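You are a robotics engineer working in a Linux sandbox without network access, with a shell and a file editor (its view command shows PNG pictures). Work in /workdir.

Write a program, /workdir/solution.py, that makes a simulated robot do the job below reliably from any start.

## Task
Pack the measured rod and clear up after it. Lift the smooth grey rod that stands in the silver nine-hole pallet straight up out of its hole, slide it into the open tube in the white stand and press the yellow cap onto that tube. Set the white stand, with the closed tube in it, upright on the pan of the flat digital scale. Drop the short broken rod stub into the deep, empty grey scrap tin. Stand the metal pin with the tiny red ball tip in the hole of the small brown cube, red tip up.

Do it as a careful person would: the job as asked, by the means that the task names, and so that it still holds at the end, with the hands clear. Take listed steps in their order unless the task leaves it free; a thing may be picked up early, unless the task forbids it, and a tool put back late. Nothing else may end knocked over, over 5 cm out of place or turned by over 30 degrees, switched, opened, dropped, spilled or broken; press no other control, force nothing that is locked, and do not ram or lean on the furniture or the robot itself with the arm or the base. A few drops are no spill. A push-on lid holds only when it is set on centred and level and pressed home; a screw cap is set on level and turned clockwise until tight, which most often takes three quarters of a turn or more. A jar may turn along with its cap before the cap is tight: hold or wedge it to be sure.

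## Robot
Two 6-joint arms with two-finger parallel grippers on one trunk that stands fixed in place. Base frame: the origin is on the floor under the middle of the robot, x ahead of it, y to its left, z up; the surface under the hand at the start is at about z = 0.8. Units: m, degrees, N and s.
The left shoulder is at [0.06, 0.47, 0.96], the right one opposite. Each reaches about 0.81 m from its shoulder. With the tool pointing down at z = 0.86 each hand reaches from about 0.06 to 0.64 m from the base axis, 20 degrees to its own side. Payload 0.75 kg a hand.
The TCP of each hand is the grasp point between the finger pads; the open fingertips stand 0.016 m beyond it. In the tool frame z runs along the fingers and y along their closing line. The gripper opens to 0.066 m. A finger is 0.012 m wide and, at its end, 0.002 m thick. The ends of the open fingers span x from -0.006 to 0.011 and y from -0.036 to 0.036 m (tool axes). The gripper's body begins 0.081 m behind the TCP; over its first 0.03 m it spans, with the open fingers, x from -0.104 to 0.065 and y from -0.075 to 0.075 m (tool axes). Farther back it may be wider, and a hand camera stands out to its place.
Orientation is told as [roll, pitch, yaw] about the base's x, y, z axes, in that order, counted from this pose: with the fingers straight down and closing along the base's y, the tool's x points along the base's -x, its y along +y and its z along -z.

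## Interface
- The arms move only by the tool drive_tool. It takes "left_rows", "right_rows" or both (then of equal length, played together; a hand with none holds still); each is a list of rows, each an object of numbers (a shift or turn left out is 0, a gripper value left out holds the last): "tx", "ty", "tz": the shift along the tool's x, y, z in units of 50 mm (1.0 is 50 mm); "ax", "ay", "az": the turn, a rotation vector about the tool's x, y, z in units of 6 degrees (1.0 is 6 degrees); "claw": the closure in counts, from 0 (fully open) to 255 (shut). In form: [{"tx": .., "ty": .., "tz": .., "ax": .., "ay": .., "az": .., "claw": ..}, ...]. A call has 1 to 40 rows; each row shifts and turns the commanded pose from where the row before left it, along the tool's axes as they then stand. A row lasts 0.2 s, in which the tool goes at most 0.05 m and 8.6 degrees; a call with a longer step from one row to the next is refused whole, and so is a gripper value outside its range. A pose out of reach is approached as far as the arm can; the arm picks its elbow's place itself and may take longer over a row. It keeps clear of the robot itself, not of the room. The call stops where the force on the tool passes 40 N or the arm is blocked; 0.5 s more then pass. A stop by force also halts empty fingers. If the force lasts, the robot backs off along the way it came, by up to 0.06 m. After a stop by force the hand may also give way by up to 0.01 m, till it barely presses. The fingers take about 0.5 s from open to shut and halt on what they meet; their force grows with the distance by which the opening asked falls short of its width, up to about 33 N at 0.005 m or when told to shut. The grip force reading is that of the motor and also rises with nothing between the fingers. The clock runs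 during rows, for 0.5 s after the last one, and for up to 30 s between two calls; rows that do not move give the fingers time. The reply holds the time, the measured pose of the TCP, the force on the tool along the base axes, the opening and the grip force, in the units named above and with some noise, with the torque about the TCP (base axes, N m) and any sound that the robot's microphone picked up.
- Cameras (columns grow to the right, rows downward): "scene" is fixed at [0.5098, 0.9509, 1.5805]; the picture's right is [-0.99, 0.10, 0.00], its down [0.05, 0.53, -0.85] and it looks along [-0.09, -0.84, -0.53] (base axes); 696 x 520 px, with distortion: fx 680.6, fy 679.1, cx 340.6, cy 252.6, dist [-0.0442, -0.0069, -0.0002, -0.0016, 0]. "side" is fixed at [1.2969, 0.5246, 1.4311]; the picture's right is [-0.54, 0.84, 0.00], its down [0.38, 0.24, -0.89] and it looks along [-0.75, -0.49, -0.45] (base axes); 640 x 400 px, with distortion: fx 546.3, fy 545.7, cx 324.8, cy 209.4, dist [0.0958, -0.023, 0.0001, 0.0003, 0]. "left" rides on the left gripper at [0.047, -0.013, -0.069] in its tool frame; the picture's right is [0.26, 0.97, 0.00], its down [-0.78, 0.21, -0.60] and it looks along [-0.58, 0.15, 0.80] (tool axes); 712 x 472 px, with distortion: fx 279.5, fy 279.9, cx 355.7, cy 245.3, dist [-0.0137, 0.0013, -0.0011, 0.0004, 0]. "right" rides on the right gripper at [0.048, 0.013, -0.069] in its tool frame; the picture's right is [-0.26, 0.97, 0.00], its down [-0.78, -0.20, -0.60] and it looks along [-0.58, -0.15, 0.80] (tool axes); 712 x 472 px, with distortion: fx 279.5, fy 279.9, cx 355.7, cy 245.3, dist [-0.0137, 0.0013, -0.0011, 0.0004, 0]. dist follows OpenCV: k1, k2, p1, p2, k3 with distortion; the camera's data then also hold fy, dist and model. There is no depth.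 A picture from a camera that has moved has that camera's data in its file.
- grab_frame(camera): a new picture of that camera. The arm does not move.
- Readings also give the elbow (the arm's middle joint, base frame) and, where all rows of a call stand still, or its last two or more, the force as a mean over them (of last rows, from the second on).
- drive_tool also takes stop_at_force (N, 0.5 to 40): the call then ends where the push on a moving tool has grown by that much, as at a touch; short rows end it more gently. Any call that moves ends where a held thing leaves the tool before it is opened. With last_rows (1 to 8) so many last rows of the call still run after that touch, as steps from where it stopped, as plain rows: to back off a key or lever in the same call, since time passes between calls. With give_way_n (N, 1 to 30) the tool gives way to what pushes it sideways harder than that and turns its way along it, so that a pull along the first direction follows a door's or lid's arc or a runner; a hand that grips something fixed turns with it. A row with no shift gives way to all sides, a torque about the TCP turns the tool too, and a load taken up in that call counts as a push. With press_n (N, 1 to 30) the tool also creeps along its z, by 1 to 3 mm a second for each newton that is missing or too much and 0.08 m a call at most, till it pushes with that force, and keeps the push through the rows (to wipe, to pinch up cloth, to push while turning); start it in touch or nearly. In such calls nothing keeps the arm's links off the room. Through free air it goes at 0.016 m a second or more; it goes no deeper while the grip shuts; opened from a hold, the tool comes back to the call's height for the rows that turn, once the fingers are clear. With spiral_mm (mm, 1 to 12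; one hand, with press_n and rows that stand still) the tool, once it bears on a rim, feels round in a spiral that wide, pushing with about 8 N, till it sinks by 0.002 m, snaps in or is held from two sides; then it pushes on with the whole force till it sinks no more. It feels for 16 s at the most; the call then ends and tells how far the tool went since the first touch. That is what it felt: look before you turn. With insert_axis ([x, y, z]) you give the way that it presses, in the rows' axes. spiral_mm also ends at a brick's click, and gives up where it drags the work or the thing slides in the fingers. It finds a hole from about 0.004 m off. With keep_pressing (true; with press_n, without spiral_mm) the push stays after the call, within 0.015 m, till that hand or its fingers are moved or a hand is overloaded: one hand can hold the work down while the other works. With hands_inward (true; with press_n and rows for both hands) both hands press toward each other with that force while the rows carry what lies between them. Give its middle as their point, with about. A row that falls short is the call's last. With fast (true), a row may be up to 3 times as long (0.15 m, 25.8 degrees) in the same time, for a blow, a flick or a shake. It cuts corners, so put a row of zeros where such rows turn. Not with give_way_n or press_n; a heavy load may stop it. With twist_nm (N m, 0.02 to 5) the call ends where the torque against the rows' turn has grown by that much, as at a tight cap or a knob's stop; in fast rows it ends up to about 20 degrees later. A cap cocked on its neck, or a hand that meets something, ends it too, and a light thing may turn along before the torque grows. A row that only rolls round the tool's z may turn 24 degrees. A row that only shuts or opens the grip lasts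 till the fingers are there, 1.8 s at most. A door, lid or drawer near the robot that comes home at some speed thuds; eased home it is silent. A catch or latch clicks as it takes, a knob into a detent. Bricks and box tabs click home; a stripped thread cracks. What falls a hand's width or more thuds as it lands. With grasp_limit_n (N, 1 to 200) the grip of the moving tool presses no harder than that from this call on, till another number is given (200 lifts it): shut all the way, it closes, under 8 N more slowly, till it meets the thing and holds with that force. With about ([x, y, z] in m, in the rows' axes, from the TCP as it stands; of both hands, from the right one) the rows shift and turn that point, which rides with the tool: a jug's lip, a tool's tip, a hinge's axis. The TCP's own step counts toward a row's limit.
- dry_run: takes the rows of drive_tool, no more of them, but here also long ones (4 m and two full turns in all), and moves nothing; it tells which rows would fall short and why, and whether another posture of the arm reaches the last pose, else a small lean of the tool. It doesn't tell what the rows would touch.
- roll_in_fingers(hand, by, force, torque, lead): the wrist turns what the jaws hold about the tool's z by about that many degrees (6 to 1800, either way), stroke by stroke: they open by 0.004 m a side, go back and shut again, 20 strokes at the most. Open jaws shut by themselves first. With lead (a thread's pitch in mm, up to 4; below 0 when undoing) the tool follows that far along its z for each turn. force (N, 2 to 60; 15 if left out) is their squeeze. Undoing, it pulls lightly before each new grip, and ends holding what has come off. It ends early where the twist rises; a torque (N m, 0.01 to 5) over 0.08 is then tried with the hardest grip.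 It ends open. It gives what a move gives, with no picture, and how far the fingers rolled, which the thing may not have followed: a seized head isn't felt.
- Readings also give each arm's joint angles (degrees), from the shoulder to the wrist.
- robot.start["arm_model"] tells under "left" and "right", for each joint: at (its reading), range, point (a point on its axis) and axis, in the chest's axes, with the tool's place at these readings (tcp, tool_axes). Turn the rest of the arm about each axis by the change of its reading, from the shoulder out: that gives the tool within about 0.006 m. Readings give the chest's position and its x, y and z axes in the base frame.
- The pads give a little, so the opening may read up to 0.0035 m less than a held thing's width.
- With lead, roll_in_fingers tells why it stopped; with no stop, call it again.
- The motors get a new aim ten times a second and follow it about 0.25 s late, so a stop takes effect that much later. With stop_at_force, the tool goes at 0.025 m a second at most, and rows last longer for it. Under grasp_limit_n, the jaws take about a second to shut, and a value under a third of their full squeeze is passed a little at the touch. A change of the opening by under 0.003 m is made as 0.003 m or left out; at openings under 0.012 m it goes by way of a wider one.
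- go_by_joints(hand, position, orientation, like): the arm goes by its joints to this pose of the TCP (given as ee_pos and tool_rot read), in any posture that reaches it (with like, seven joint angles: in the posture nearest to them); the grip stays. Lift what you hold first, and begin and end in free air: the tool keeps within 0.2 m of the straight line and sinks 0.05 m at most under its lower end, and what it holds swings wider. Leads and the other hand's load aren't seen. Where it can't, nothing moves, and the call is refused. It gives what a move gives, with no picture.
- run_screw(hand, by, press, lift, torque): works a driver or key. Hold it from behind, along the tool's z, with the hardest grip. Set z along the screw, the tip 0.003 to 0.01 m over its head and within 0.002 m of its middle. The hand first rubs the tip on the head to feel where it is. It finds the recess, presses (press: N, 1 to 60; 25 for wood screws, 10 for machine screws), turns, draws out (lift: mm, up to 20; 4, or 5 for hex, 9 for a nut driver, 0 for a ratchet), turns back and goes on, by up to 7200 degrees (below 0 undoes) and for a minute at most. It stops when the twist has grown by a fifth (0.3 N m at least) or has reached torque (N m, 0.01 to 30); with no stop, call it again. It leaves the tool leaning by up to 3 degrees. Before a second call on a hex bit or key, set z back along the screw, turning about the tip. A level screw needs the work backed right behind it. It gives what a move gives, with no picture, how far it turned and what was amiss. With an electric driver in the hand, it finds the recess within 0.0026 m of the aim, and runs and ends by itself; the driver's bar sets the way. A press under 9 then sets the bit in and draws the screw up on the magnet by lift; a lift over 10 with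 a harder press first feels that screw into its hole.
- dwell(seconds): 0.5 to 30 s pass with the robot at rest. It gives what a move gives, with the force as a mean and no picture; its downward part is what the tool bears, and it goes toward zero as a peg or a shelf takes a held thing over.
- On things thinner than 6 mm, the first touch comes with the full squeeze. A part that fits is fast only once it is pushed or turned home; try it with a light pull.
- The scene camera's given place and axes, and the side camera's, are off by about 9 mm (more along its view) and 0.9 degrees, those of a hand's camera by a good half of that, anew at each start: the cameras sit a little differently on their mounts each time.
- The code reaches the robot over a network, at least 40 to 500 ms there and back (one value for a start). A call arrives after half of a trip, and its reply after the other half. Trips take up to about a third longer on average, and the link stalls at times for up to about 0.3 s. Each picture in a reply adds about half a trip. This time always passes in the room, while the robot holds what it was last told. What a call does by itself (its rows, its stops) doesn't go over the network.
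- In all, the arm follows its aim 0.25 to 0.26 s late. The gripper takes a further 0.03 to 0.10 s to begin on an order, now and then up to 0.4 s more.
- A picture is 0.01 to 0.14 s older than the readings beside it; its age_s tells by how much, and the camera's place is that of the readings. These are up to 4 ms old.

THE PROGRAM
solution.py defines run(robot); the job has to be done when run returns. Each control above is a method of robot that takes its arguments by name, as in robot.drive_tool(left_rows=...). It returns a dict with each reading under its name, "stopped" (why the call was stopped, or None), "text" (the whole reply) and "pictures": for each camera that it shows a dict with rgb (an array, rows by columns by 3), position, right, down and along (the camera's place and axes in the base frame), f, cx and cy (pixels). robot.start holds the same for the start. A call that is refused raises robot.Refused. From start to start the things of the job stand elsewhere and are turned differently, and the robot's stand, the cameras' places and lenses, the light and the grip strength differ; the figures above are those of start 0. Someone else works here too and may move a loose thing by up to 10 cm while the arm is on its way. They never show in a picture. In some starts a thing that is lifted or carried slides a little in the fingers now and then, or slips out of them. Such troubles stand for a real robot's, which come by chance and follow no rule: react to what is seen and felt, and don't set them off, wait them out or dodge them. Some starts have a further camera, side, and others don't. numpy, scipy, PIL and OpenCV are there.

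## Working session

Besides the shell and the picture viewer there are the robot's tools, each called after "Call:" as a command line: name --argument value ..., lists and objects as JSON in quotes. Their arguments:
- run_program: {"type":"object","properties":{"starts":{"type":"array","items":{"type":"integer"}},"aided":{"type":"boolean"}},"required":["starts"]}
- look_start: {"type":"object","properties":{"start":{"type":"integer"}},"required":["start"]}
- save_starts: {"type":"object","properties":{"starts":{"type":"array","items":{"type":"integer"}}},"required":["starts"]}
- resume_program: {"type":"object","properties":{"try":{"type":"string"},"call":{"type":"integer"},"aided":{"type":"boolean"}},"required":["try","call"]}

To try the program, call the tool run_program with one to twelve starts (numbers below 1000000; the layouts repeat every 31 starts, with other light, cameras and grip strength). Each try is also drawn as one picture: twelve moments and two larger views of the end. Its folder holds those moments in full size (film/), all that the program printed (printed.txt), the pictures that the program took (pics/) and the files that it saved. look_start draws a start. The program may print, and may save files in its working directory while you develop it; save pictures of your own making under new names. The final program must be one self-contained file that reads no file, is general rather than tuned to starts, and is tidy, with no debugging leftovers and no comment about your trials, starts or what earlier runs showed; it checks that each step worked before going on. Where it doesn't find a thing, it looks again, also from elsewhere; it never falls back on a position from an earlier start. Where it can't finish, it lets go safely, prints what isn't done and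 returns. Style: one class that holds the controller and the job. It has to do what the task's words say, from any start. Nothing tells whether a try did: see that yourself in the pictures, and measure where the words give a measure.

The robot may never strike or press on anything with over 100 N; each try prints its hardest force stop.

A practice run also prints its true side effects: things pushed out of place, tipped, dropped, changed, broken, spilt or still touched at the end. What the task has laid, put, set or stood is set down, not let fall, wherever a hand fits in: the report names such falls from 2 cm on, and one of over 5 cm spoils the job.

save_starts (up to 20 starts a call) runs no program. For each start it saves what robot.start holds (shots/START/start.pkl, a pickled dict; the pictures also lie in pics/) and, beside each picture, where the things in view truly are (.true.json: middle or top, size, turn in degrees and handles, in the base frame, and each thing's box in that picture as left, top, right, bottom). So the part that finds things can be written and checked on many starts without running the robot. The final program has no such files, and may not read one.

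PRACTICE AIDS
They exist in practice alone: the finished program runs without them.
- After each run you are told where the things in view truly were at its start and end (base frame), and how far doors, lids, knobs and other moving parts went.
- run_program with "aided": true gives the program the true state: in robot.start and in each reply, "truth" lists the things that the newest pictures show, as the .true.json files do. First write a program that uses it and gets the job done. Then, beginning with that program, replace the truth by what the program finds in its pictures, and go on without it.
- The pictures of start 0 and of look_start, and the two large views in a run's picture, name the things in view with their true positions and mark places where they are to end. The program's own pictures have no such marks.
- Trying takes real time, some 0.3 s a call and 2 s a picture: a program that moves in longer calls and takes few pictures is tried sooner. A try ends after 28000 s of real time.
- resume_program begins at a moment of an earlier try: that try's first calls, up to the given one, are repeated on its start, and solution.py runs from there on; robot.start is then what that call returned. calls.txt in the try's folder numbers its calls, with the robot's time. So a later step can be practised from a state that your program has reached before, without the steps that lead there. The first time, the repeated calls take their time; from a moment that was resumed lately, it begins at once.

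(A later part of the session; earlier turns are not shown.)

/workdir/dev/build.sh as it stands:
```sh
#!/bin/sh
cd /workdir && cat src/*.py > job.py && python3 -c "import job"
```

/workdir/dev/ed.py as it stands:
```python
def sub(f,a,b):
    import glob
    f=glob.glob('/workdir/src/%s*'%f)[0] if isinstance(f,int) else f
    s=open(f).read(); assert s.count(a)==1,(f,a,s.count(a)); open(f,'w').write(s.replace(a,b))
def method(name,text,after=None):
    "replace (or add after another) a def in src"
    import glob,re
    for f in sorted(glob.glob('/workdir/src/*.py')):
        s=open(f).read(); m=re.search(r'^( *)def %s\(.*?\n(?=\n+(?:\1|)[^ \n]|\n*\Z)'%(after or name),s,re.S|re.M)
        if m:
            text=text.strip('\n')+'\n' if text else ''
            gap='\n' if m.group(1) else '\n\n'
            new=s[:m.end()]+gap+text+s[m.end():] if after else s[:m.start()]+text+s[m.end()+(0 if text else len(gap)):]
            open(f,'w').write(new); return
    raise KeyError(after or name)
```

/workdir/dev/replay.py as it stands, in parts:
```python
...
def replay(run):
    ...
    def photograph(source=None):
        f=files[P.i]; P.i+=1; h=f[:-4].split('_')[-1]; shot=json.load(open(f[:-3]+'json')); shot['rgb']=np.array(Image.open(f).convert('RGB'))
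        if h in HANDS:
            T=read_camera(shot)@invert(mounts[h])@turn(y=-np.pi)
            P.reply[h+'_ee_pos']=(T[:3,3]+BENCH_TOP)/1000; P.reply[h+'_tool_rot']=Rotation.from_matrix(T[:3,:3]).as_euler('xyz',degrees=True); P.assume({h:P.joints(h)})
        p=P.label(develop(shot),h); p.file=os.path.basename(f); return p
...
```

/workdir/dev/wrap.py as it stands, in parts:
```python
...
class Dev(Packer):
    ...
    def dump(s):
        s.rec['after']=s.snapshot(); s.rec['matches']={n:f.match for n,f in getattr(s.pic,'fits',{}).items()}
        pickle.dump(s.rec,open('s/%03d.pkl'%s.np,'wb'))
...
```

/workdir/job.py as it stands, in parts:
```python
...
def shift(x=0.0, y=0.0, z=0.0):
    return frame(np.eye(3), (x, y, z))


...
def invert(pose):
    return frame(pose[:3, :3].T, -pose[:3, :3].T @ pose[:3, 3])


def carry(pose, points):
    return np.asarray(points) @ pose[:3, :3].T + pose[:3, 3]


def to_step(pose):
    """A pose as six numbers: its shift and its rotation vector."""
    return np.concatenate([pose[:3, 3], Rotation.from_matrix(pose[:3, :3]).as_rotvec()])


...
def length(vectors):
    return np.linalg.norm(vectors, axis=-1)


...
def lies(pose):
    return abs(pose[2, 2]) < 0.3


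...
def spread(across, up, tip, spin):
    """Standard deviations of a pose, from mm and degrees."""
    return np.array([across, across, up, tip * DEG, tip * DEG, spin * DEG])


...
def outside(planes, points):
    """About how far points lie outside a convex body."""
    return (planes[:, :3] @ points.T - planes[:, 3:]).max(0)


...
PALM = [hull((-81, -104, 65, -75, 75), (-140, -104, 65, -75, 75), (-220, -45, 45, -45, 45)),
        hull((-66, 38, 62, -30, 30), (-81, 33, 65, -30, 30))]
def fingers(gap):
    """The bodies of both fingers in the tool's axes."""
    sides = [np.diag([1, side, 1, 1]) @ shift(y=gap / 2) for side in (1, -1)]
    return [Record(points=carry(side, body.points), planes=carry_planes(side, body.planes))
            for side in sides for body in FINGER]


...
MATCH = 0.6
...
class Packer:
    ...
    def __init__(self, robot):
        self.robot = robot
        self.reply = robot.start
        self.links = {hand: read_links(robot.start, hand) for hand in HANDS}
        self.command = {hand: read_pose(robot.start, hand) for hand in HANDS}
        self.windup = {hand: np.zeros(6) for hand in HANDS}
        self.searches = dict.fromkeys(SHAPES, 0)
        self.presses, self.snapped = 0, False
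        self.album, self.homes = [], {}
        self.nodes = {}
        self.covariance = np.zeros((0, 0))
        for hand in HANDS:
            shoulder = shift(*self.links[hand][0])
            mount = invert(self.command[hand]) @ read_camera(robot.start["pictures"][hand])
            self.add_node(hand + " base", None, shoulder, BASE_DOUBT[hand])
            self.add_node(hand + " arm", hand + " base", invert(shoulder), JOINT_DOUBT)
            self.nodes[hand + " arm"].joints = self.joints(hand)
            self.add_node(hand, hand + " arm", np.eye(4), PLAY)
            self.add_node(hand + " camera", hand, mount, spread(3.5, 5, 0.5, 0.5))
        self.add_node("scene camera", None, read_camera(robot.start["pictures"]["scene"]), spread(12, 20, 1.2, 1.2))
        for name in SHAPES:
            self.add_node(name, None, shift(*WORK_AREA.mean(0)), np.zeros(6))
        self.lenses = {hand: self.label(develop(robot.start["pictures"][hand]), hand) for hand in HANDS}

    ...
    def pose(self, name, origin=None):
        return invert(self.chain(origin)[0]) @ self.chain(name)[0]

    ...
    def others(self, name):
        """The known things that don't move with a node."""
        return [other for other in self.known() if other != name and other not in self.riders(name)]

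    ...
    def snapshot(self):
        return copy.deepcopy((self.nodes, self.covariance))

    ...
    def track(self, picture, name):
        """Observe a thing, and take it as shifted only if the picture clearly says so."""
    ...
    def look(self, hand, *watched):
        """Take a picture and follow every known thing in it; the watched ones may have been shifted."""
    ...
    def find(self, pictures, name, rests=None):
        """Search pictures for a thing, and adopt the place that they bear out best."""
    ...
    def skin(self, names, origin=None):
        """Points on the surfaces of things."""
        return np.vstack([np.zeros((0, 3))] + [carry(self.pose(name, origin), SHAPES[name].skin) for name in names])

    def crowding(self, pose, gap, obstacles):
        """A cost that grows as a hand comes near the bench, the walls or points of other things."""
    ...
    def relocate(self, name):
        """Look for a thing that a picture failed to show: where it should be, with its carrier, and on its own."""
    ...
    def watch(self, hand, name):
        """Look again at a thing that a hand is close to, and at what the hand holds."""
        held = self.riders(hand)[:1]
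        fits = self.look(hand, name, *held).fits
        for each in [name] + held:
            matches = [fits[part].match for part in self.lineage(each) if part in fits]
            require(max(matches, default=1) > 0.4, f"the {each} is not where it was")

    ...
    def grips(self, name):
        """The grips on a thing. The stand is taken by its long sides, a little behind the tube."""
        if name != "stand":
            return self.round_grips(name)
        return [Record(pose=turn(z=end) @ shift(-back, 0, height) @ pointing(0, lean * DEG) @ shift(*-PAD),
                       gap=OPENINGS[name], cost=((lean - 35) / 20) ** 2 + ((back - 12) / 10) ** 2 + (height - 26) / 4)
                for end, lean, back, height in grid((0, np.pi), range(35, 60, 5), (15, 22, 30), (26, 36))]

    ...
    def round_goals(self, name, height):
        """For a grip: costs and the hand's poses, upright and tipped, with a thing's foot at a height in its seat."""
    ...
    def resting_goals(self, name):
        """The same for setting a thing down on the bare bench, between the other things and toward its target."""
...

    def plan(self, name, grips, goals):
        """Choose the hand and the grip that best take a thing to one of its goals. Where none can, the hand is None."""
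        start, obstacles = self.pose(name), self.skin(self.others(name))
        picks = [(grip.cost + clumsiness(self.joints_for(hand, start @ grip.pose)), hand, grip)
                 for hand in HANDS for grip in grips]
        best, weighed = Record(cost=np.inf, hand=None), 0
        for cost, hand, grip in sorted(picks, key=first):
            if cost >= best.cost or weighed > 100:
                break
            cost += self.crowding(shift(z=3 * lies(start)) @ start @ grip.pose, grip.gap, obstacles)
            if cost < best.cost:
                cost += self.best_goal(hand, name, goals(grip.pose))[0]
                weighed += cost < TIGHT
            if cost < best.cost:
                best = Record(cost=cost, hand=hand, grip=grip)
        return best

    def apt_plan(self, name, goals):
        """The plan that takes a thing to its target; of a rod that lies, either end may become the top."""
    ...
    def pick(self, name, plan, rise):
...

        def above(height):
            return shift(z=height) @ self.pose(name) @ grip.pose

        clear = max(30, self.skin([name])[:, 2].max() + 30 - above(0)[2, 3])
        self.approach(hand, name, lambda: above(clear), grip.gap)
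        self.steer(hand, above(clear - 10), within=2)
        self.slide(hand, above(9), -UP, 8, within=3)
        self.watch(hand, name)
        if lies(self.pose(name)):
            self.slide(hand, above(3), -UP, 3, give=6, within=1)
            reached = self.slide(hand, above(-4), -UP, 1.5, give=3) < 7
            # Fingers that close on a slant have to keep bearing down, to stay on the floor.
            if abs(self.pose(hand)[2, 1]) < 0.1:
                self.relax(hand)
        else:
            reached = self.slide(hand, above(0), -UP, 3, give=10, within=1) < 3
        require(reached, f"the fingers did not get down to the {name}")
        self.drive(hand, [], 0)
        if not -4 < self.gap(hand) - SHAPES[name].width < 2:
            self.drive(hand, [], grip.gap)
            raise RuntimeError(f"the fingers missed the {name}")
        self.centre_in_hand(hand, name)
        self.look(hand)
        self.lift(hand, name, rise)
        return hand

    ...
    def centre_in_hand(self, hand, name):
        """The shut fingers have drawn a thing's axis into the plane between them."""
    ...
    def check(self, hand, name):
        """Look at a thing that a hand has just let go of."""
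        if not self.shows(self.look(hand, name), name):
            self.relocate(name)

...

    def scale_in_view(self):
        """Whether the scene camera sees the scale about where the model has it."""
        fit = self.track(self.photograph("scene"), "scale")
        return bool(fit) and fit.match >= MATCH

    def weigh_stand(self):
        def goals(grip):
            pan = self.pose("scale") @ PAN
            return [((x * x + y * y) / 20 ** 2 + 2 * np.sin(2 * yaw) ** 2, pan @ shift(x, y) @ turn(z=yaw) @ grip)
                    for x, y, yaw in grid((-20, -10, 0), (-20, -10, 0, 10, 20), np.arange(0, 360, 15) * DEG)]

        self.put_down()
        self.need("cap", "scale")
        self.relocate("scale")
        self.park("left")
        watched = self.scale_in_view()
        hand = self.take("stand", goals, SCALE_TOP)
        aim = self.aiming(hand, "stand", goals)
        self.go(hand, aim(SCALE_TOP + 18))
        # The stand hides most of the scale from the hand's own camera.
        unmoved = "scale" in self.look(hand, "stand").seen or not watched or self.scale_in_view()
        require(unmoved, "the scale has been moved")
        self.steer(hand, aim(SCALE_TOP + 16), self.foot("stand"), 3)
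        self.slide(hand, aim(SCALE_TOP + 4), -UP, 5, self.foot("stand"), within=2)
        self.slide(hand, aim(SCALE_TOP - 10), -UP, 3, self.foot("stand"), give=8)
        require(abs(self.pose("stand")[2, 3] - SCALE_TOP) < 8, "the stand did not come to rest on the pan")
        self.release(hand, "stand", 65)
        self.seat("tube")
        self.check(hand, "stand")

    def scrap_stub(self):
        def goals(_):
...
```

```bash
cd /workdir/dev; cat > e.py <<'E'
from ed import *
sub(40,'''        self.album, self.homes = [], {}
''','''        self.album, self.homes, self.failed_grips = [], {}, []
''')
sub(60,'''    def plan(self, name, grips, goals):
''','''    def mistrust(self, pose):
        """A cost for poses of a hand like those in which it has failed to take a thing."""
        steps = [to_step(invert(failed) @ pose) for failed in self.failed_grips]
        return sum(12 * np.exp(-length(step / spread(15, 15, 20, 20))) for step in steps)

    def plan(self, name, grips, goals):
''')
sub(60,'''            cost += self.crowding(shift(z=3 * lies(start)) @ start @ grip.pose, grip.gap, obstacles)
''','''            cost += self.mistrust(start @ grip.pose)
            cost += self.crowding(shift(z=3 * lies(start)) @ start @ grip.pose, grip.gap, obstacles)
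''')
sub(60,'''        self.watch(hand, name)
        if lies(self.pose(name)):
''','''        self.watch(hand, name)
        self.failed_grips.append(above(0))
        if lies(self.pose(name)):
''')
sub(60,'''        self.centre_in_hand(hand, name)
        self.look(hand)
''','''        self.failed_grips.clear()
        self.centre_in_hand(hand, name)
        self.look(hand)
''')
sub(60,'''    def scale_in_view(self):
        """Whether the scene camera sees the scale about where the model has it."""
        fit = self.track(self.photograph("scene"), "scale")
        return bool(fit) and fit.match >= MATCH
''','''    def scale_missing(self):
        """Whether the scene camera has the scale's place in view, and doesn't see it there."""
        fit = self.track(self.photograph("scene"), "scale")
        return bool(fit) and fit.match < MATCH
''')
sub(60,'''        watched = self.scale_in_view()
''','''        blind = self.scale_missing()
''')
sub(60,'''.seen or not watched or self.scale_in_view()
''','''.seen or blind or not self.scale_missing()
''')
sub(60,'''        self.check(hand, "stand")
''','''        self.check(hand, "stand")
        self.relocate("scale")
''')
E
./py e.py; ./build.sh; cat > t106.py <<'E'
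from replay import *
P=replay('39_106')
P.i=[i for i,x in enumerate(P.files) if '116_' in x][0]
P.nodes['rod'].known=False
pics=[P.next() for _ in range(3)]
print(P.find(pics,'rod'),P.pose('rod')[:3,3].round(1),P.pose('rod')[:3,2].round(2))
pickle.dump((P.snapshot(),P.album,P.homes),open('r106.pkl','wb'))
goals=P.round_goals('rod',28); ob=P.skin(P.others('rod'))
def room(pose,gap):
    near=carry(invert(pose),ob); return [round(float(outside(b.planes,near).min()),1) for b in fingers(gap)+PALM]
for k in range(4):
    a=P.apt_plan('rod',goals); d=P.plan('rod',P.grips('rod'),P.resting_goals('rod'))
    for n,r in (('apt',a),('det',d)):
        if r.hand: T=P.pose('rod')@r.grip.pose; print(k,n,round(r.cost,1),r.grip.height,r.grip.gap,T[:3,3].round(),T[:3,2].round(2),T[:3,1].round(2),room(T,r.grip.gap))
    P.failed_grips.append(P.pose('rod')@d.grip.pose)
E
./py t106.py
```

```text
True [ 549.8 -459.9    5. ] [ 0.82 -0.57  0.  ]
0 det 16.7 50 34.0 [ 588. -487.   17.] [ 0.14 -0.1  -0.98] [-0.57 -0.82 -0.  ] [10.7, 2.9, 19.3, 18.2, 13.7, 63.2]
1 det 23.4 84 34.0 [ 617. -503.   21.] [ 0.02 -0.27 -0.96] [-0.56 -0.8   0.21] [39.9, 34.8, 43.0, 47.0, 6.8, 96.4]
2 det 24.4 28 34.0 [ 576. -474.   21.] [-0.26 -0.07 -0.96] [-0.56 -0.8   0.21] [7.1, 6.2, 19.6, 26.7, 39.3, 66.5]
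3 det 29.7 50 34.0 [ 592. -485.   20.] [-0.12 -0.17 -0.98] [-0.56 -0.8   0.21] [18.8, 15.8, 30.5, 33.9, 22.1, 77.3]
```

```bash
cd /workdir; awk 'length>120' job.py; cp job.py solution.py
```

```text
(no output)
```

Call:
run_program --starts '[114,115,116,117,118,119,120,121,122,123,124,138]'

```text
start 114: the program ran to its end; ended at 585 s after 311 calls; force stops 0; side effects: none; picture: runs/041_start114/film.png
truly, at the start (base frame, m): carbide rod blank middle [0.519, -0.363, 0.894], turned 180.0 degrees; yellow cap packing tube top [0.55, -0.237, 0.809], turned 180.0 degrees; packing tube middle [0.55, -0.237, 0.85], turned 180.0 degrees; tube stand middle [0.55, -0.237, 0.82], turned 180.0 degrees; flat digital scale pan top [0.588, -0.087, 0.818], turned -90.0 degrees; broken rod stub middle [0.389, -0.003, 0.815], turned 41.0 degrees; carbide scrap tin middle [0.477, 0.081, 0.838], turned 86.0 degrees; ruby tipped master pin middle [0.455, -0.368, 0.869], turned 180.0 degrees; master pin stand bore top [0.37, -0.287, 0.808], turned 180.0 degrees; rubber stamp middle [0.4, 0.5, 0.839], turned -100.0 degrees; aluminium rod pallet middle [0.482, -0.405, 0.833], turned 180.0 degrees; master pin stand middle [0.37, -0.287, 0.82], turned 180.0 degrees; felt oiling block middle [0.39, 0.313, 0.812], turned -165.0 degrees; bench brush middle [0.617, 0.447, 0.822], turned -160.0 degrees; ink pad lid middle [0.415, 0.627, 0.803], turned to 180.0 degrees (shut 0.0, open 180.0); tube cap middle [0.42, -0.217, 0.814], turned 180.0 degrees
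truly, at the end (base frame, m): carbide rod blank middle [0.579, -0.088, 0.878], turned -173.0 degrees; yellow cap packing tube top [0.579, -0.088, 0.827], turned -163.0 degrees; packing tube middle [0.579, -0.088, 0.868], turned -163.0 degrees; tube stand middle [0.58, -0.087, 0.838], turned -165.0 degrees; flat digital scale pan top [0.588, -0.087, 0.818], turned -90.0 degrees; broken rod stub middle [0.462, 0.087, 0.81], turned 69.0 degrees; carbide scrap tin middle [0.477, 0.081, 0.838], turned 86.0 degrees; ruby tipped master pin middle [0.371, -0.288, 0.852], turned -45.0 degrees; master pin stand bore top [0.371, -0.289, 0.808], turned 180.0 degrees; rubber stamp middle [0.4, 0.5, 0.839], turned -100.0 degrees; aluminium rod pallet middle [0.482, -0.405, 0.833], turned 180.0 degrees; master pin stand middle [0.371, -0.289, 0.82], turned 180.0 degrees; felt oiling block middle [0.39, 0.313, 0.812], turned -165.0 degrees; ink pad lid middle [0.415, 0.627, 0.803], turned to 180.0 degrees (shut 0.0, open 180.0); oil felt tin middle [0.38, 0.193, 0.808], turned 180.0 degrees; bench brush middle [0.617, 0.447, 0.822], turned -160.0 degrees
truly, parts that move: ink pad lid turns from 0 (shut) to 180 (open) degrees: 180 at the start, 180 to 180 on the way, 180 at the end; flat digital scale tare button slides from 0 (shut) to 2 (open) mm: -0 at the start, -0 to -0 on the way, -0 at the end
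Setback: the pin has been moved.

start 115: the program ran to its end; ended at 497 s after 290 calls; force stops 0; side effects: none; picture: runs/041_start115/film.png
truly, at the start (base frame, m): carbide rod blank middle [0.469, -0.26, 0.894], turned 180.0 degrees; yellow cap packing tube top [0.5, -0.134, 0.809], turned 180.0 degrees; packing tube middle [0.5, -0.134, 0.85], turned 180.0 degrees; tube stand middle [0.5, -0.134, 0.82], turned 180.0 degrees; flat digital scale pan top [0.538, 0.016, 0.818], turned -90.0 degrees; broken rod stub middle [0.372, -0.007, 0.815], turned 145.0 degrees; carbide scrap tin middle [0.338, 0.123, 0.838], turned 28.0 degrees; ruby tipped master pin middle [0.405, -0.265, 0.869], turned 180.0 degrees; master pin stand bore top [0.32, -0.184, 0.808], turned 180.0 degrees; flat digital scale tare button middle [0.434, -0.039, 0.819], slid to -0.0 (shut 0.0, open 0.002); tube cap middle [0.37, -0.114, 0.814], turned 180.0 degrees; oil felt tin middle [0.33, 0.296, 0.808], turned 180.0 degrees; flat digital scale middle [0.52, 0.016, 0.809], turned -90.0 degrees; master pin stand middle [0.32, -0.184, 0.82], turned 180.0 degrees; aluminium rod pallet middle [0.432, -0.302, 0.833], turned 180.0 degrees; felt oiling block middle [0.34, 0.416, 0.812], turned -165.0 degrees
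truly, at the end (base frame, m): carbide rod blank middle [0.53, 0.006, 0.878], turned -161.0 degrees; yellow cap packing tube top [0.53, 0.006, 0.827], turned -130.0 degrees; packing tube middle [0.53, 0.006, 0.868], turned -130.0 degrees; tube stand middle [0.53, 0.007, 0.838], turned -120.0 degrees; flat digital scale pan top [0.538, 0.016, 0.818], turned -90.0 degrees; broken rod stub middle [0.34, 0.141, 0.81], turned -178.0 degrees; carbide scrap tin middle [0.338, 0.124, 0.838], turned 28.0 degrees; ruby tipped master pin middle [0.322, -0.186, 0.852], turned 4.0 degrees; master pin stand bore top [0.321, -0.185, 0.808], turned 179.0 degrees; rubber stamp middle [0.35, 0.5, 0.839], turned -100.0 degrees; felt oiling block middle [0.34, 0.416, 0.812], turned -165.0 degrees; aluminium rod pallet middle [0.432, -0.302, 0.833], turned 180.0 degrees; oil felt tin middle [0.33, 0.296, 0.808], turned 180.0 degrees; ink pad lid middle [0.365, 0.627, 0.803], turned to 180.0 degrees (shut 0.0, open 180.0); master pin stand middle [0.321, -0.185, 0.82], turned 179.0 degrees; bench brush middle [0.567, 0.447, 0.822], turned -160.0 degrees
truly, parts that move: flat digital scale tare button slides from 0 (shut) to 2 (open) mm: -0 at the start, -0 to -0 on the way, -0 at the end; ink pad lid turns from 0 (shut) to 180 (open) degrees: 180 at the start, 180 to 180 on the way, 180 at the end; machine hatch door slides from 0 (shut) to 370 (open) mm: 0 at the start, 0 to 0 on the way, 0 at the end

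start 116: the program ran to its end; ended at 739 s after 444 calls; force stops 0; side effects: none; picture: runs/041_start116/film.png
truly, at the start (base frame, m): carbide rod blank middle [0.569, -0.345, 0.894], turned -180.0 degrees; yellow cap packing tube top [0.6, -0.218, 0.809], turned -180.0 degrees; packing tube middle [0.6, -0.218, 0.85], turned -180.0 degrees; tube stand middle [0.6, -0.218, 0.82], turned -180.0 degrees; flat digital scale pan top [0.638, -0.068, 0.818], turned -90.0 degrees; broken rod stub middle [0.481, -0.091, 0.815], turned 59.0 degrees; carbide scrap tin middle [0.47, 0.093, 0.838], turned 42.0 degrees; ruby tipped master pin middle [0.505, -0.349, 0.869], turned -180.0 degrees; master pin stand bore top [0.42, -0.268, 0.808], turned -180.0 degrees; rubber stamp middle [0.45, 0.55, 0.839], turned -100.0 degrees; master pin stand middle [0.42, -0.268, 0.82], turned -180.0 degrees; felt oiling block middle [0.44, 0.332, 0.812], turned -165.0 degrees; tube cap middle [0.47, -0.198, 0.814], turned -180.0 degrees; aluminium rod pallet middle [0.532, -0.387, 0.833], turned -180.0 degrees; bench brush middle [0.667, 0.497, 0.822], turned -160.0 degrees; ink pad lid middle [0.465, 0.677, 0.803], turned to 180.0 degrees (shut 0.0, open 180.0)
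truly, at the end (base frame, m): carbide rod blank middle [0.631, -0.077, 0.878], turned -166.0 degrees; yellow cap packing tube top [0.631, -0.077, 0.827], turned -150.0 degrees; packing tube middle [0.631, -0.077, 0.868], turned -150.0 degrees; tube stand middle [0.63, -0.078, 0.838], turned -165.0 degrees; flat digital scale pan top [0.638, -0.068, 0.818], turned -90.0 degrees; broken rod stub middle [0.488, 0.089, 0.81], turned 91.0 degrees; carbide scrap tin middle [0.471, 0.093, 0.838], turned 42.0 degrees; ruby tipped master pin middle [0.421, -0.268, 0.852], turned 65.0 degrees; master pin stand bore top [0.421, -0.269, 0.808], turned 180.0 degrees; rubber stamp middle [0.45, 0.55, 0.839], turned -100.0 degrees; felt oiling block middle [0.44, 0.332, 0.812], turned -165.0 degrees; master pin stand middle [0.421, -0.269, 0.82], turned 180.0 degrees; aluminium rod pallet middle [0.532, -0.387, 0.833], turned -180.0 degrees; oil felt tin middle [0.43, 0.212, 0.808], turned -180.0 degrees; machine hatch door middle [0.44, -0.645, 1.366], slid to 0.0 (shut 0.0, open 0.37); ink pad lid middle [0.465, 0.677, 0.803], turned to 180.0 degrees (shut 0.0, open 180.0)
truly, parts that move: ink pad lid turns from 0 (shut) to 180 (open) degrees: 180 at the start, 180 to 180 on the way, 180 at the end; flat digital scale tare button slides from 0 (shut) to 2 (open) mm: -0 at the start, -0 to -0 on the way, -0 at the end; machine hatch door slides from 0 (shut) to 370 (open) mm: 0 at the start, 0 to 0 on the way, 0 at the end
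Setback: the cap did not get past the rim of the tube.
Setback: the pin has been moved.

start 117: the program ran to its end; ended at 604 s after 288 calls; force stops 0; side effects: none; picture: runs/041_start117/film.png
truly, at the start (base frame, m): carbide rod blank middle [0.519, -0.23, 0.894], turned -180.0 degrees; yellow cap packing tube top [0.55, -0.103, 0.809], turned -180.0 degrees; packing tube middle [0.55, -0.103, 0.85], turned -180.0 degrees; tube stand middle [0.55, -0.103, 0.82], turned -180.0 degrees; flat digital scale pan top [0.588, 0.047, 0.818], turned -90.0 degrees; broken rod stub middle [0.423, 0.043, 0.815], turned 96.0 degrees; carbide scrap tin middle [0.386, 0.127, 0.838], turned 86.0 degrees; ruby tipped master pin middle [0.455, -0.234, 0.869], turned -180.0 degrees; master pin stand bore top [0.37, -0.153, 0.808], turned -180.0 degrees; aluminium rod pallet middle [0.482, -0.272, 0.833], turned -180.0 degrees; master pin stand middle [0.37, -0.153, 0.82], turned -180.0 degrees; tube cap middle [0.42, -0.083, 0.814], turned -180.0 degrees; flat digital scale tare button middle [0.484, -0.008, 0.819], slid to -0.0 (shut 0.0, open 0.002); oil felt tin middle [0.38, 0.327, 0.808], turned -180.0 degrees; flat digital scale middle [0.57, 0.047, 0.809], turned -90.0 degrees
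truly, at the end (base frame, m): carbide rod blank middle [0.569, 0.036, 0.878], turned -115.0 degrees; yellow cap packing tube top [0.569, 0.035, 0.827], turned -126.0 degrees; packing tube middle [0.569, 0.035, 0.868], turned -126.0 degrees; tube stand middle [0.569, 0.036, 0.838], turned -135.0 degrees; flat digital scale pan top [0.588, 0.047, 0.818], turned -90.0 degrees; broken rod stub middle [0.401, 0.126, 0.81], turned 87.0 degrees; carbide scrap tin middle [0.386, 0.127, 0.838], turned 86.0 degrees; ruby tipped master pin middle [0.372, -0.155, 0.852], turned 19.0 degrees; master pin stand bore top [0.372, -0.155, 0.808], turned -180.0 degrees; felt oiling block middle [0.39, 0.447, 0.812], turned -165.0 degrees; rubber stamp middle [0.4, 0.55, 0.839], turned -100.0 degrees; oil felt tin middle [0.38, 0.327, 0.808], turned -180.0 degrees; aluminium rod pallet middle [0.482, -0.272, 0.833], turned -180.0 degrees; bench brush middle [0.617, 0.497, 0.822], turned -160.0 degrees; machine hatch door middle [0.39, -0.645, 1.366], slid to 0.0 (shut 0.0, open 0.37); master pin stand middle [0.372, -0.155, 0.82], turned -180.0 degrees
truly, parts that move: flat digital scale tare button slides from 0 (shut) to 2 (open) mm: -0 at the start, -0 to -0 on the way, -0 at the end; ink pad lid turns from 0 (shut) to 180 (open) degrees: 180 at the start, 180 to 180 on the way, 180 at the end; machine hatch door slides from 0 (shut) to 370 (open) mm: 0 at the start, 0 to 0 on the way, 0 at the end; measuring spindle turns from 0 (shut) to 360 (open) degrees: 0 at the start, 0 to 0 on the way, 0 at the end

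start 118: the program ran to its end; ended at 684 s after 321 calls; force stops 0; side effects: none; picture: runs/041_start118/film.png
truly, at the start (base frame, m): carbide rod blank middle [0.469, -0.201, 0.894], turned 180.0 degrees; yellow cap packing tube top [0.5, -0.075, 0.809], turned 180.0 degrees; packing tube middle [0.5, -0.075, 0.85], turned 180.0 degrees; tube stand middle [0.5, -0.075, 0.82], turned 180.0 degrees; flat digital scale pan top [0.538, 0.075, 0.818], turned -90.0 degrees; broken rod stub middle [0.348, 0.113, 0.815], turned -156.0 degrees; carbide scrap tin middle [0.348, 0.243, 0.838], turned -161.0 degrees; ruby tipped master pin middle [0.405, -0.206, 0.869], turned 180.0 degrees; master pin stand bore top [0.32, -0.125, 0.808], turned 180.0 degrees; master pin stand middle [0.32, -0.125, 0.82], turned 180.0 degrees; aluminium rod pallet middle [0.432, -0.243, 0.833], turned 180.0 degrees; tube cap middle [0.37, -0.055, 0.814], turned 180.0 degrees; flat digital scale tare button middle [0.434, 0.02, 0.819], slid to -0.0 (shut 0.0, open 0.002); flat digital scale middle [0.52, 0.075, 0.809], turned -90.0 degrees; oil felt tin middle [0.33, 0.355, 0.808], turned 180.0 degrees; felt oiling block middle [0.34, 0.475, 0.812], turned -165.0 degrees
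truly, at the end (base frame, m): carbide rod blank middle [0.531, 0.066, 0.878], turned -110.0 degrees; yellow cap packing tube top [0.531, 0.066, 0.827], turned -114.0 degrees; packing tube middle [0.531, 0.066, 0.868], turned -114.0 degrees; tube stand middle [0.531, 0.065, 0.838], turned -121.0 degrees; flat digital scale pan top [0.538, 0.075, 0.818], turned -90.0 degrees; broken rod stub middle [0.328, 0.239, 0.81], turned 78.0 degrees; carbide scrap tin middle [0.346, 0.243, 0.838], turned -161.0 degrees; ruby tipped master pin middle [0.318, -0.125, 0.852], turned -94.0 degrees; master pin stand bore top [0.318, -0.125, 0.808], turned -180.0 degrees; felt oiling block middle [0.34, 0.475, 0.812], turned -165.0 degrees; oil felt tin middle [0.33, 0.355, 0.808], turned 180.0 degrees; rubber stamp middle [0.35, 0.55, 0.839], turned -100.0 degrees; aluminium rod pallet middle [0.432, -0.243, 0.833], turned 180.0 degrees; bench brush middle [0.567, 0.497, 0.822], turned -160.0 degrees; machine hatch door middle [0.34, -0.646, 1.366], slid to 0.0 (shut 0.0, open 0.37); ink pad lid middle [0.365, 0.677, 0.803], turned to 180.0 degrees (shut 0.0, open 180.0)
truly, parts that move: flat digital scale tare button slides from 0 (shut) to 2 (open) mm: -0 at the start, -0 to -0 on the way, -0 at the end; machine hatch door slides from 0 (shut) to 370 (open) mm: 0 at the start, 0 to 0 on the way, 0 at the end; ink pad lid turns from 0 (shut) to 180 (open) degrees: 180 at the start, 180 to 180 on the way, 180 at the end; measuring spindle turns from 0 (shut) to 360 (open) degrees: 0 at the start, 0 to 0 on the way, 0 at the end
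Setback: the pin has been moved.
Setback: the pin slipped out of the fingers.

start 119: the program ran to its end; ended at 518 s after 290 calls; force stops 1, the hardest at 40 N; side effects: none; picture: runs/041_start119/film.png
truly, at the start (base frame, m): carbide rod blank middle [0.569, -0.34, 0.894], turned -180.0 degrees; yellow cap packing tube top [0.6, -0.214, 0.809], turned -180.0 degrees; packing tube middle [0.6, -0.214, 0.85], turned -180.0 degrees; tube stand middle [0.6, -0.214, 0.82], turned -180.0 degrees; flat digital scale pan top [0.638, -0.064, 0.818], turned -90.0 degrees; broken rod stub middle [0.422, 0.042, 0.815], turned 81.0 degrees; carbide scrap tin middle [0.489, 0.102, 0.838], turned -81.0 degrees; ruby tipped master pin middle [0.505, -0.344, 0.869], turned -180.0 degrees; master pin stand bore top [0.42, -0.264, 0.808], turned -180.0 degrees; aluminium rod pallet middle [0.532, -0.382, 0.833], turned -180.0 degrees; master pin stand middle [0.42, -0.264, 0.82], turned -180.0 degrees; machine hatch door middle [0.44, -0.645, 1.366], slid to 0.0 (shut 0.0, open 0.37); oil felt tin middle [0.43, 0.216, 0.808], turned -180.0 degrees; tube cap middle [0.47, -0.194, 0.814], turned -180.0 degrees; flat digital scale tare button middle [0.534, -0.119, 0.819], slid to -0.0 (shut 0.0, open 0.002); chuck jaw middle [0.4, -0.807, 1.145], slid to -0.0 (shut 0.0, open 0.003)
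truly, at the end (base frame, m): carbide rod blank middle [0.62, -0.073, 0.878], turned 170.0 degrees; yellow cap packing tube top [0.62, -0.072, 0.827], turned -179.0 degrees; packing tube middle [0.62, -0.072, 0.868], turned -179.0 degrees; tube stand middle [0.62, -0.072, 0.838], turned -165.0 degrees; flat digital scale pan top [0.638, -0.064, 0.818], turned -90.0 degrees; broken rod stub middle [0.467, 0.103, 0.81], turned 76.0 degrees; carbide scrap tin middle [0.488, 0.102, 0.838], turned -81.0 degrees; ruby tipped master pin middle [0.422, -0.264, 0.852], turned 7.0 degrees; master pin stand bore top [0.421, -0.265, 0.808], turned 179.0 degrees; felt oiling block middle [0.44, 0.336, 0.812], turned -165.0 degrees; master pin stand middle [0.421, -0.265, 0.82], turned 179.0 degrees; aluminium rod pallet middle [0.532, -0.382, 0.833], turned 180.0 degrees; oil felt tin middle [0.43, 0.216, 0.808], turned -180.0 degrees; machine hatch door middle [0.44, -0.645, 1.366], slid to 0.0 (shut 0.0, open 0.37); chuck jaw middle [0.4, -0.807, 1.145], slid to -0.0 (shut 0.0, open 0.003); measuring spindle middle [0.4, -0.82, 1.124], turned to 0.0 degrees (shut 0.0, open 360.0)
truly, parts that move: machine hatch door slides from 0 (shut) to 370 (open) mm: 0 at the start, 0 to 0 on the way, 0 at the end; flat digital scale tare button slides from 0 (shut) to 2 (open) mm: -0 at the start, -0 to -0 on the way, -0 at the end; chuck jaw slides from 0 (shut) to 3 (open) mm: -0 at the start, -0 to -0 on the way, -0 at the end; measuring spindle turns from 0 (shut) to 360 (open) degrees: 0 at the start, 0 to 0 on the way, 0 at the end

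start 120: the program ran to its end; ended at 532 s after 282 calls; force stops 0; side effects: none; picture: runs/041_start120/film.png
truly, at the start (base frame, m): carbide rod blank middle [0.469, -0.437, 0.894], turned 180.0 degrees; yellow cap packing tube top [0.5, -0.311, 0.809], turned 180.0 degrees; packing tube middle [0.5, -0.311, 0.85], turned 180.0 degrees; tube stand middle [0.5, -0.311, 0.82], turned 180.0 degrees; flat digital scale pan top [0.538, -0.161, 0.818], turned -90.0 degrees; broken rod stub middle [0.33, -0.171, 0.815], turned 180.0 degrees; carbide scrap tin middle [0.393, 0.002, 0.838], turned -131.0 degrees; ruby tipped master pin middle [0.405, -0.442, 0.869], turned 180.0 degrees; master pin stand bore top [0.32, -0.361, 0.808], turned 180.0 degrees; rubber stamp middle [0.35, 0.55, 0.839], turned -100.0 degrees; bench brush middle [0.567, 0.497, 0.822], turned -160.0 degrees; ink pad lid middle [0.365, 0.677, 0.803], turned to 180.0 degrees (shut 0.0, open 180.0); felt oiling block middle [0.34, 0.239, 0.812], turned -165.0 degrees; master pin stand middle [0.32, -0.361, 0.82], turned 180.0 degrees; marker pen middle [0.6, 0.64, 0.809], turned -168.0 degrees; tube cap middle [0.37, -0.291, 0.814], turned 180.0 degrees
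truly, at the end (base frame, m): carbide rod blank middle [0.539, -0.16, 0.878], turned 172.0 degrees; yellow cap packing tube top [0.539, -0.16, 0.827], turned 173.0 degrees; packing tube middle [0.539, -0.16, 0.868], turned 173.0 degrees; tube stand middle [0.539, -0.161, 0.838], turned -180.0 degrees; flat digital scale pan top [0.538, -0.161, 0.818], turned -90.0 degrees; broken rod stub middle [0.395, -0.014, 0.81], turned 179.0 degrees; carbide scrap tin middle [0.393, 0.002, 0.838], turned -131.0 degrees; ruby tipped master pin middle [0.321, -0.363, 0.852], turned -10.0 degrees; master pin stand bore top [0.32, -0.363, 0.808], turned -179.0 degrees; master pin stand middle [0.32, -0.363, 0.82], turned -179.0 degrees; aluminium rod pallet middle [0.432, -0.479, 0.833], turned 180.0 degrees; felt oiling block middle [0.34, 0.239, 0.812], turned -165.0 degrees; machine hatch door middle [0.34, -0.646, 1.366], slid to 0.0 (shut 0.0, open 0.37); flat digital scale tare button middle [0.434, -0.216, 0.819], slid to -0.0 (shut 0.0, open 0.002); chuck jaw middle [0.3, -0.807, 1.145], slid to -0.0 (shut 0.0, open 0.003); measuring spindle middle [0.3, -0.82, 1.124], turned to 0.0 degrees (shut 0.0, open 360.0)
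truly, parts that move: ink pad lid turns from 0 (shut) to 180 (open) degrees: 180 at the start, 180 to 180 on the way, 180 at the end; flat digital scale tare button slides from 0 (shut) to 2 (open) mm: -0 at the start, -0 to -0 on the way, -0 at the end; machine hatch door slides from 0 (shut) to 370 (open) mm: 0 at the start, 0 to 0 on the way, 0 at the end; chuck jaw slides from 0 (shut) to 3 (open) mm: -0 at the start, -0 to -0 on the way, -0 at the end; measuring spindle turns from 0 (shut) to 360 (open) degrees: 0 at the start, 0 to 0 on the way, 0 at the end

start 121: the program ran to its end; ended at 653 s after 323 calls; force stops 0; side effects: none; picture: runs/041_start121/film.png
truly, at the start (base frame, m): carbide rod blank middle [0.519, -0.415, 0.894], turned -180.0 degrees; yellow cap packing tube top [0.55, -0.288, 0.809], turned -180.0 degrees; packing tube middle [0.55, -0.288, 0.85], turned -180.0 degrees; tube stand middle [0.55, -0.288, 0.82], turned -180.0 degrees; flat digital scale pan top [0.588, -0.138, 0.818], turned -90.0 degrees; broken rod stub middle [0.423, -0.092, 0.815], turned -36.0 degrees; carbide scrap tin middle [0.375, 0.003, 0.838], turned -151.0 degrees; ruby tipped master pin middle [0.455, -0.419, 0.869], turned -180.0 degrees; master pin stand bore top [0.37, -0.338, 0.808], turned -180.0 degrees; rubber stamp middle [0.4, 0.55, 0.839], turned -100.0 degrees; master pin stand middle [0.37, -0.338, 0.82], turned -180.0 degrees; aluminium rod pallet middle [0.482, -0.457, 0.833], turned -180.0 degrees; machine hatch door middle [0.39, -0.645, 1.366], slid to 0.0 (shut 0.0, open 0.37); bench brush middle [0.617, 0.497, 0.822], turned -160.0 degrees; tube cap middle [0.42, -0.268, 0.814], turned -180.0 degrees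; felt oiling block middle [0.39, 0.262, 0.812], turned -165.0 degrees
truly, at the end (base frame, m): carbide rod blank middle [0.588, -0.139, 0.878], turned 153.0 degrees; yellow cap packing tube top [0.588, -0.139, 0.827], turned 166.0 degrees; packing tube middle [0.588, -0.139, 0.868], turned 166.0 degrees; tube stand middle [0.589, -0.14, 0.838], turned 180.0 degrees; flat digital scale pan top [0.588, -0.138, 0.818], turned -90.0 degrees; broken rod stub middle [0.379, 0.016, 0.81], turned 8.0 degrees; carbide scrap tin middle [0.375, 0.004, 0.838], turned -151.0 degrees; ruby tipped master pin middle [0.371, -0.342, 0.852], turned 35.0 degrees; master pin stand bore top [0.37, -0.341, 0.808], turned -179.0 degrees; master pin stand middle [0.37, -0.341, 0.82], turned -179.0 degrees; rubber stamp middle [0.4, 0.55, 0.839], turned -100.0 degrees; aluminium rod pallet middle [0.482, -0.457, 0.833], turned -180.0 degrees; felt oiling block middle [0.39, 0.262, 0.812], turned -165.0 degrees; machine hatch door middle [0.39, -0.645, 1.366], slid to 0.0 (shut 0.0, open 0.37); chuck jaw middle [0.35, -0.807, 1.145], slid to -0.0 (shut 0.0, open 0.003); bench brush middle [0.617, 0.497, 0.822], turned -160.0 degrees
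truly, parts that move: machine hatch door slides from 0 (shut) to 370 (open) mm: 0 at the start, 0 to 0 on the way, 0 at the end; chuck jaw slides from 0 (shut) to 3 (open) mm: -0 at the start, -0 to -0 on the way, -0 at the end; flat digital scale tare button slides from 0 (shut) to 2 (open) mm: -0 at the start, -0 to -0 on the way, -0 at the end; ink pad lid turns from 0 (shut) to 180 (open) degrees: 180 at the start, 180 to 180 on the way, 180 at the end; measuring spindle turns from 0 (shut) to 360 (open) degrees: 0 at the start, 0 to 0 on the way, 0 at the end
Setback: the pin slipped out of the fingers.

start 122: the program ran to its end; ended at 537 s after 291 calls; force stops 0; side effects: none; picture: runs/041_start122/film.png
truly, at the start (base frame, m): carbide rod blank middle [0.469, -0.278, 0.894], turned -180.0 degrees; yellow cap packing tube top [0.5, -0.152, 0.809], turned -180.0 degrees; packing tube middle [0.5, -0.152, 0.85], turned -180.0 degrees; tube stand middle [0.5, -0.152, 0.82], turned -180.0 degrees; flat digital scale pan top [0.538, -0.002, 0.818], turned -90.0 degrees; broken rod stub middle [0.33, -0.084, 0.815], turned 144.0 degrees; carbide scrap tin middle [0.327, 0.073, 0.838], turned -103.0 degrees; ruby tipped master pin middle [0.405, -0.282, 0.869], turned -180.0 degrees; master pin stand bore top [0.32, -0.202, 0.808], turned -180.0 degrees; flat digital scale tare button middle [0.434, -0.057, 0.819], slid to -0.0 (shut 0.0, open 0.002); tube cap middle [0.37, -0.132, 0.814], turned -180.0 degrees; aluminium rod pallet middle [0.432, -0.32, 0.833], turned -180.0 degrees; master pin stand middle [0.32, -0.202, 0.82], turned -180.0 degrees; flat digital scale middle [0.52, -0.002, 0.809], turned -90.0 degrees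; oil felt tin middle [0.33, 0.278, 0.808], turned -180.0 degrees
truly, at the end (base frame, m): carbide rod blank middle [0.532, -0.011, 0.878], turned 175.0 degrees; yellow cap packing tube top [0.531, -0.012, 0.827], turned -145.0 degrees; packing tube middle [0.531, -0.012, 0.868], turned -145.0 degrees; tube stand middle [0.531, -0.011, 0.838], turned -150.0 degrees; flat digital scale pan top [0.538, -0.002, 0.818], turned -90.0 degrees; broken rod stub middle [0.327, 0.06, 0.81], turned -177.0 degrees; carbide scrap tin middle [0.327, 0.073, 0.838], turned -103.0 degrees; ruby tipped master pin middle [0.321, -0.203, 0.852], turned -137.0 degrees; master pin stand bore top [0.32, -0.204, 0.808], turned -180.0 degrees; rubber stamp middle [0.35, 0.5, 0.839], turned -100.0 degrees; felt oiling block middle [0.34, 0.398, 0.812], turned -165.0 degrees; aluminium rod pallet middle [0.432, -0.32, 0.833], turned 180.0 degrees; oil felt tin middle [0.33, 0.278, 0.808], turned -180.0 degrees; ink pad lid middle [0.365, 0.627, 0.803], turned to 180.0 degrees (shut 0.0, open 180.0); master pin stand middle [0.32, -0.204, 0.82], turned -180.0 degrees; bench brush middle [0.567, 0.447, 0.822], turned -160.0 degrees
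truly, parts that move: flat digital scale tare button slides from 0 (shut) to 2 (open) mm: -0 at the start, -0 to -0 on the way, -0 at the end; ink pad lid turns from 0 (shut) to 180 (open) degrees: 180 at the start, 180 to 180 on the way, 180 at the end; machine hatch door slides from 0 (shut) to 370 (open) mm: 0 at the start, 0 to 0 on the way, 0 at the end

start 123: the program ran to its end; ended at 531 s after 284 calls; force stops 0; side effects: none; picture: runs/041_start123/film.png
truly, at the start (base frame, m): carbide rod blank middle [0.518, -0.276, 0.894], turned 180.0 degrees; yellow cap packing tube top [0.549, -0.15, 0.809], turned 180.0 degrees; packing tube middle [0.549, -0.15, 0.85], turned 180.0 degrees; tube stand middle [0.549, -0.15, 0.82], turned 180.0 degrees; flat digital scale pan top [0.587, 0.0, 0.818], turned -90.0 degrees; broken rod stub middle [0.356, 0.019, 0.815], turned 113.0 degrees; carbide scrap tin middle [0.338, 0.138, 0.838], turned -75.0 degrees; ruby tipped master pin middle [0.454, -0.281, 0.869], turned 180.0 degrees; master pin stand bore top [0.369, -0.2, 0.808], turned 180.0 degrees; flat digital scale tare button middle [0.483, -0.055, 0.819], slid to -0.0 (shut 0.0, open 0.002); tube cap middle [0.419, -0.13, 0.814], turned 180.0 degrees; master pin stand middle [0.369, -0.2, 0.82], turned 180.0 degrees; oil felt tin middle [0.379, 0.28, 0.808], turned 180.0 degrees; flat digital scale middle [0.569, 0.0, 0.809], turned -90.0 degrees; aluminium rod pallet middle [0.481, -0.318, 0.833], turned 180.0 degrees
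truly, at the end (base frame, m): carbide rod blank middle [0.578, -0.012, 0.878], turned -151.0 degrees; yellow cap packing tube top [0.578, -0.012, 0.827], turned -164.0 degrees; packing tube middle [0.578, -0.012, 0.868], turned -164.0 degrees; tube stand middle [0.579, -0.011, 0.838], turned -150.0 degrees; flat digital scale pan top [0.587, 0.0, 0.818], turned -90.0 degrees; broken rod stub middle [0.319, 0.14, 0.81], turned 104.0 degrees; carbide scrap tin middle [0.336, 0.137, 0.838], turned -75.0 degrees; ruby tipped master pin middle [0.369, -0.202, 0.852], turned 18.0 degrees; master pin stand bore top [0.37, -0.202, 0.808], turned -180.0 degrees; felt oiling block middle [0.389, 0.4, 0.812], turned -165.0 degrees; rubber stamp middle [0.35, 0.55, 0.839], turned -100.0 degrees; oil felt tin middle [0.379, 0.28, 0.808], turned 180.0 degrees; aluminium rod pallet middle [0.481, -0.318, 0.833], turned 180.0 degrees; bench brush middle [0.567, 0.497, 0.822], turned -160.0 degrees; master pin stand middle [0.37, -0.202, 0.82], turned -180.0 degrees; machine hatch door middle [0.34, -0.646, 1.366], slid to 0.0 (shut 0.0, open 0.37)
truly, parts that move: flat digital scale tare button slides from 0 (shut) to 2 (open) mm: -0 at the start, -0 to -0 on the way, -0 at the end; ink pad lid turns from 0 (shut) to 180 (open) degrees: 180 at the start, 180 to 180 on the way, 180 at the end; machine hatch door slides from 0 (shut) to 370 (open) mm: 0 at the start, 0 to 0 on the way, 0 at the end; chuck jaw slides from 0 (shut) to 3 (open) mm: -0 at the start, -0 to -0 on the way, -0 at the end

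start 124: the program ran to its end; ended at 521 s after 291 calls; force stops 0; side effects: none; picture: runs/041_start124/film.png
truly, at the start (base frame, m): carbide rod blank middle [0.519, -0.22, 0.894], turned -180.0 degrees; yellow cap packing tube top [0.55, -0.094, 0.809], turned -180.0 degrees; packing tube middle [0.55, -0.094, 0.85], turned -180.0 degrees; tube stand middle [0.55, -0.094, 0.82], turned -180.0 degrees; flat digital scale pan top [0.588, 0.056, 0.818], turned -90.0 degrees; broken rod stub middle [0.432, -0.009, 0.815], turned -173.0 degrees; carbide scrap tin middle [0.396, 0.154, 0.838], turned 104.0 degrees; ruby tipped master pin middle [0.455, -0.224, 0.869], turned -180.0 degrees; master pin stand bore top [0.37, -0.144, 0.808], turned -180.0 degrees; master pin stand middle [0.37, -0.144, 0.82], turned -180.0 degrees; tube cap middle [0.42, -0.074, 0.814], turned -180.0 degrees; flat digital scale tare button middle [0.484, 0.001, 0.819], slid to -0.0 (shut 0.0, open 0.002); aluminium rod pallet middle [0.482, -0.262, 0.833], turned -180.0 degrees; oil felt tin middle [0.38, 0.336, 0.808], turned -180.0 degrees; flat digital scale middle [0.57, 0.056, 0.809], turned -90.0 degrees
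truly, at the end (base frame, m): carbide rod blank middle [0.58, 0.045, 0.878], turned -109.0 degrees; yellow cap packing tube top [0.58, 0.045, 0.827], turned -126.0 degrees; packing tube middle [0.58, 0.045, 0.868], turned -126.0 degrees; tube stand middle [0.58, 0.046, 0.838], turned -135.0 degrees; flat digital scale pan top [0.588, 0.056, 0.818], turned -90.0 degrees; broken rod stub middle [0.411, 0.153, 0.81], turned -90.0 degrees; carbide scrap tin middle [0.396, 0.154, 0.838], turned 104.0 degrees; ruby tipped master pin middle [0.371, -0.146, 0.852], turned 21.0 degrees; master pin stand bore top [0.371, -0.146, 0.808], turned 180.0 degrees; oil felt tin middle [0.38, 0.336, 0.808], turned -180.0 degrees; aluminium rod pallet middle [0.482, -0.262, 0.833], turned 180.0 degrees; machine hatch door middle [0.39, -0.645, 1.366], slid to 0.0 (shut 0.0, open 0.37); master pin stand middle [0.371, -0.146, 0.82], turned 180.0 degrees; chuck jaw middle [0.35, -0.807, 1.145], slid to -0.0 (shut 0.0, open 0.003); measuring spindle middle [0.35, -0.82, 1.124], turned to 0.0 degrees (shut 0.0, open 360.0)
truly, parts that move: flat digital scale tare button slides from 0 (shut) to 2 (open) mm: -0 at the start, -0 to -0 on the way, -0 at the end; ink pad lid turns from 0 (shut) to 180 (open) degrees: 180 at the start, 180 to 180 on the way, 180 at the end; machine hatch door slides from 0 (shut) to 370 (open) mm: 0 at the start, 0 to 0 on the way, 0 at the end; chuck jaw slides from 0 (shut) to 3 (open) mm: -0 at the start, -0 to -0 on the way, -0 at the end; measuring spindle turns from 0 (shut) to 360 (open) degrees: 0 at the start, 0 to 0 on the way, 0 at the end

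start 138: the program ran to its end; ended at 484 s after 281 calls; force stops 0; side effects: none; picture: runs/041_start138/film.png
truly, at the start (base frame, m): carbide rod blank middle [0.519, -0.336, 0.894], turned 180.0 degrees; yellow cap packing tube top [0.55, -0.21, 0.809], turned 180.0 degrees; packing tube middle [0.55, -0.21, 0.85], turned 180.0 degrees; tube stand middle [0.55, -0.21, 0.82], turned 180.0 degrees; flat digital scale pan top [0.588, -0.06, 0.818], turned -90.0 degrees; broken rod stub middle [0.428, -0.021, 0.815], turned -109.0 degrees; carbide scrap tin middle [0.391, 0.081, 0.838], turned 163.0 degrees; ruby tipped master pin middle [0.455, -0.341, 0.869], turned 180.0 degrees; master pin stand bore top [0.37, -0.26, 0.808], turned 180.0 degrees; oil felt tin middle [0.38, 0.22, 0.808], turned 180.0 degrees; flat digital scale tare button middle [0.484, -0.115, 0.819], slid to -0.0 (shut 0.0, open 0.002); master pin stand middle [0.37, -0.26, 0.82], turned 180.0 degrees; tube cap middle [0.42, -0.19, 0.814], turned 180.0 degrees; aluminium rod pallet middle [0.482, -0.378, 0.833], turned 180.0 degrees; flat digital scale middle [0.57, -0.06, 0.809], turned -90.0 degrees; felt oiling block middle [0.39, 0.34, 0.812], turned -165.0 degrees
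truly, at the end (base frame, m): carbide rod blank middle [0.58, -0.071, 0.878], turned 165.0 degrees; yellow cap packing tube top [0.58, -0.071, 0.827], turned -162.0 degrees; packing tube middle [0.58, -0.071, 0.868], turned -162.0 degrees; tube stand middle [0.58, -0.07, 0.838], turned -165.0 degrees; flat digital scale pan top [0.588, -0.06, 0.818], turned -90.0 degrees; broken rod stub middle [0.378, 0.098, 0.81], turned -24.0 degrees; carbide scrap tin middle [0.392, 0.082, 0.838], turned 162.0 degrees; ruby tipped master pin middle [0.37, -0.26, 0.852], turned 4.0 degrees; master pin stand bore top [0.37, -0.261, 0.808], turned 179.0 degrees; felt oiling block middle [0.39, 0.34, 0.812], turned -165.0 degrees; aluminium rod pallet middle [0.482, -0.378, 0.833], turned 180.0 degrees; master pin stand middle [0.37, -0.261, 0.82], turned 179.0 degrees; oil felt tin middle [0.38, 0.22, 0.808], turned 180.0 degrees; machine hatch door middle [0.39, -0.646, 1.366], slid to 0.0 (shut 0.0, open 0.37); chuck jaw middle [0.35, -0.807, 1.145], slid to -0.0 (shut 0.0, open 0.003); measuring spindle middle [0.35, -0.82, 1.124], turned to 0.0 degrees (shut 0.0, open 360.0)
truly, parts that move: flat digital scale tare button slides from 0 (shut) to 2 (open) mm: -0 at the start, -0 to -0 on the way, -0 at the end; ink pad lid turns from 0 (shut) to 180 (open) degrees: 180 at the start, 180 to 180 on the way, 180 at the end; machine hatch door slides from 0 (shut) to 370 (open) mm: 0 at the start, 0 to 0 on the way, 0 at the end; chuck jaw slides from 0 (shut) to 3 (open) mm: -0 at the start, -0 to -0 on the way, -0 at the end; measuring spindle turns from 0 (shut) to 360 (open) degrees: 0 at the start, 0 to 0 on the way, 0 at the end
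```

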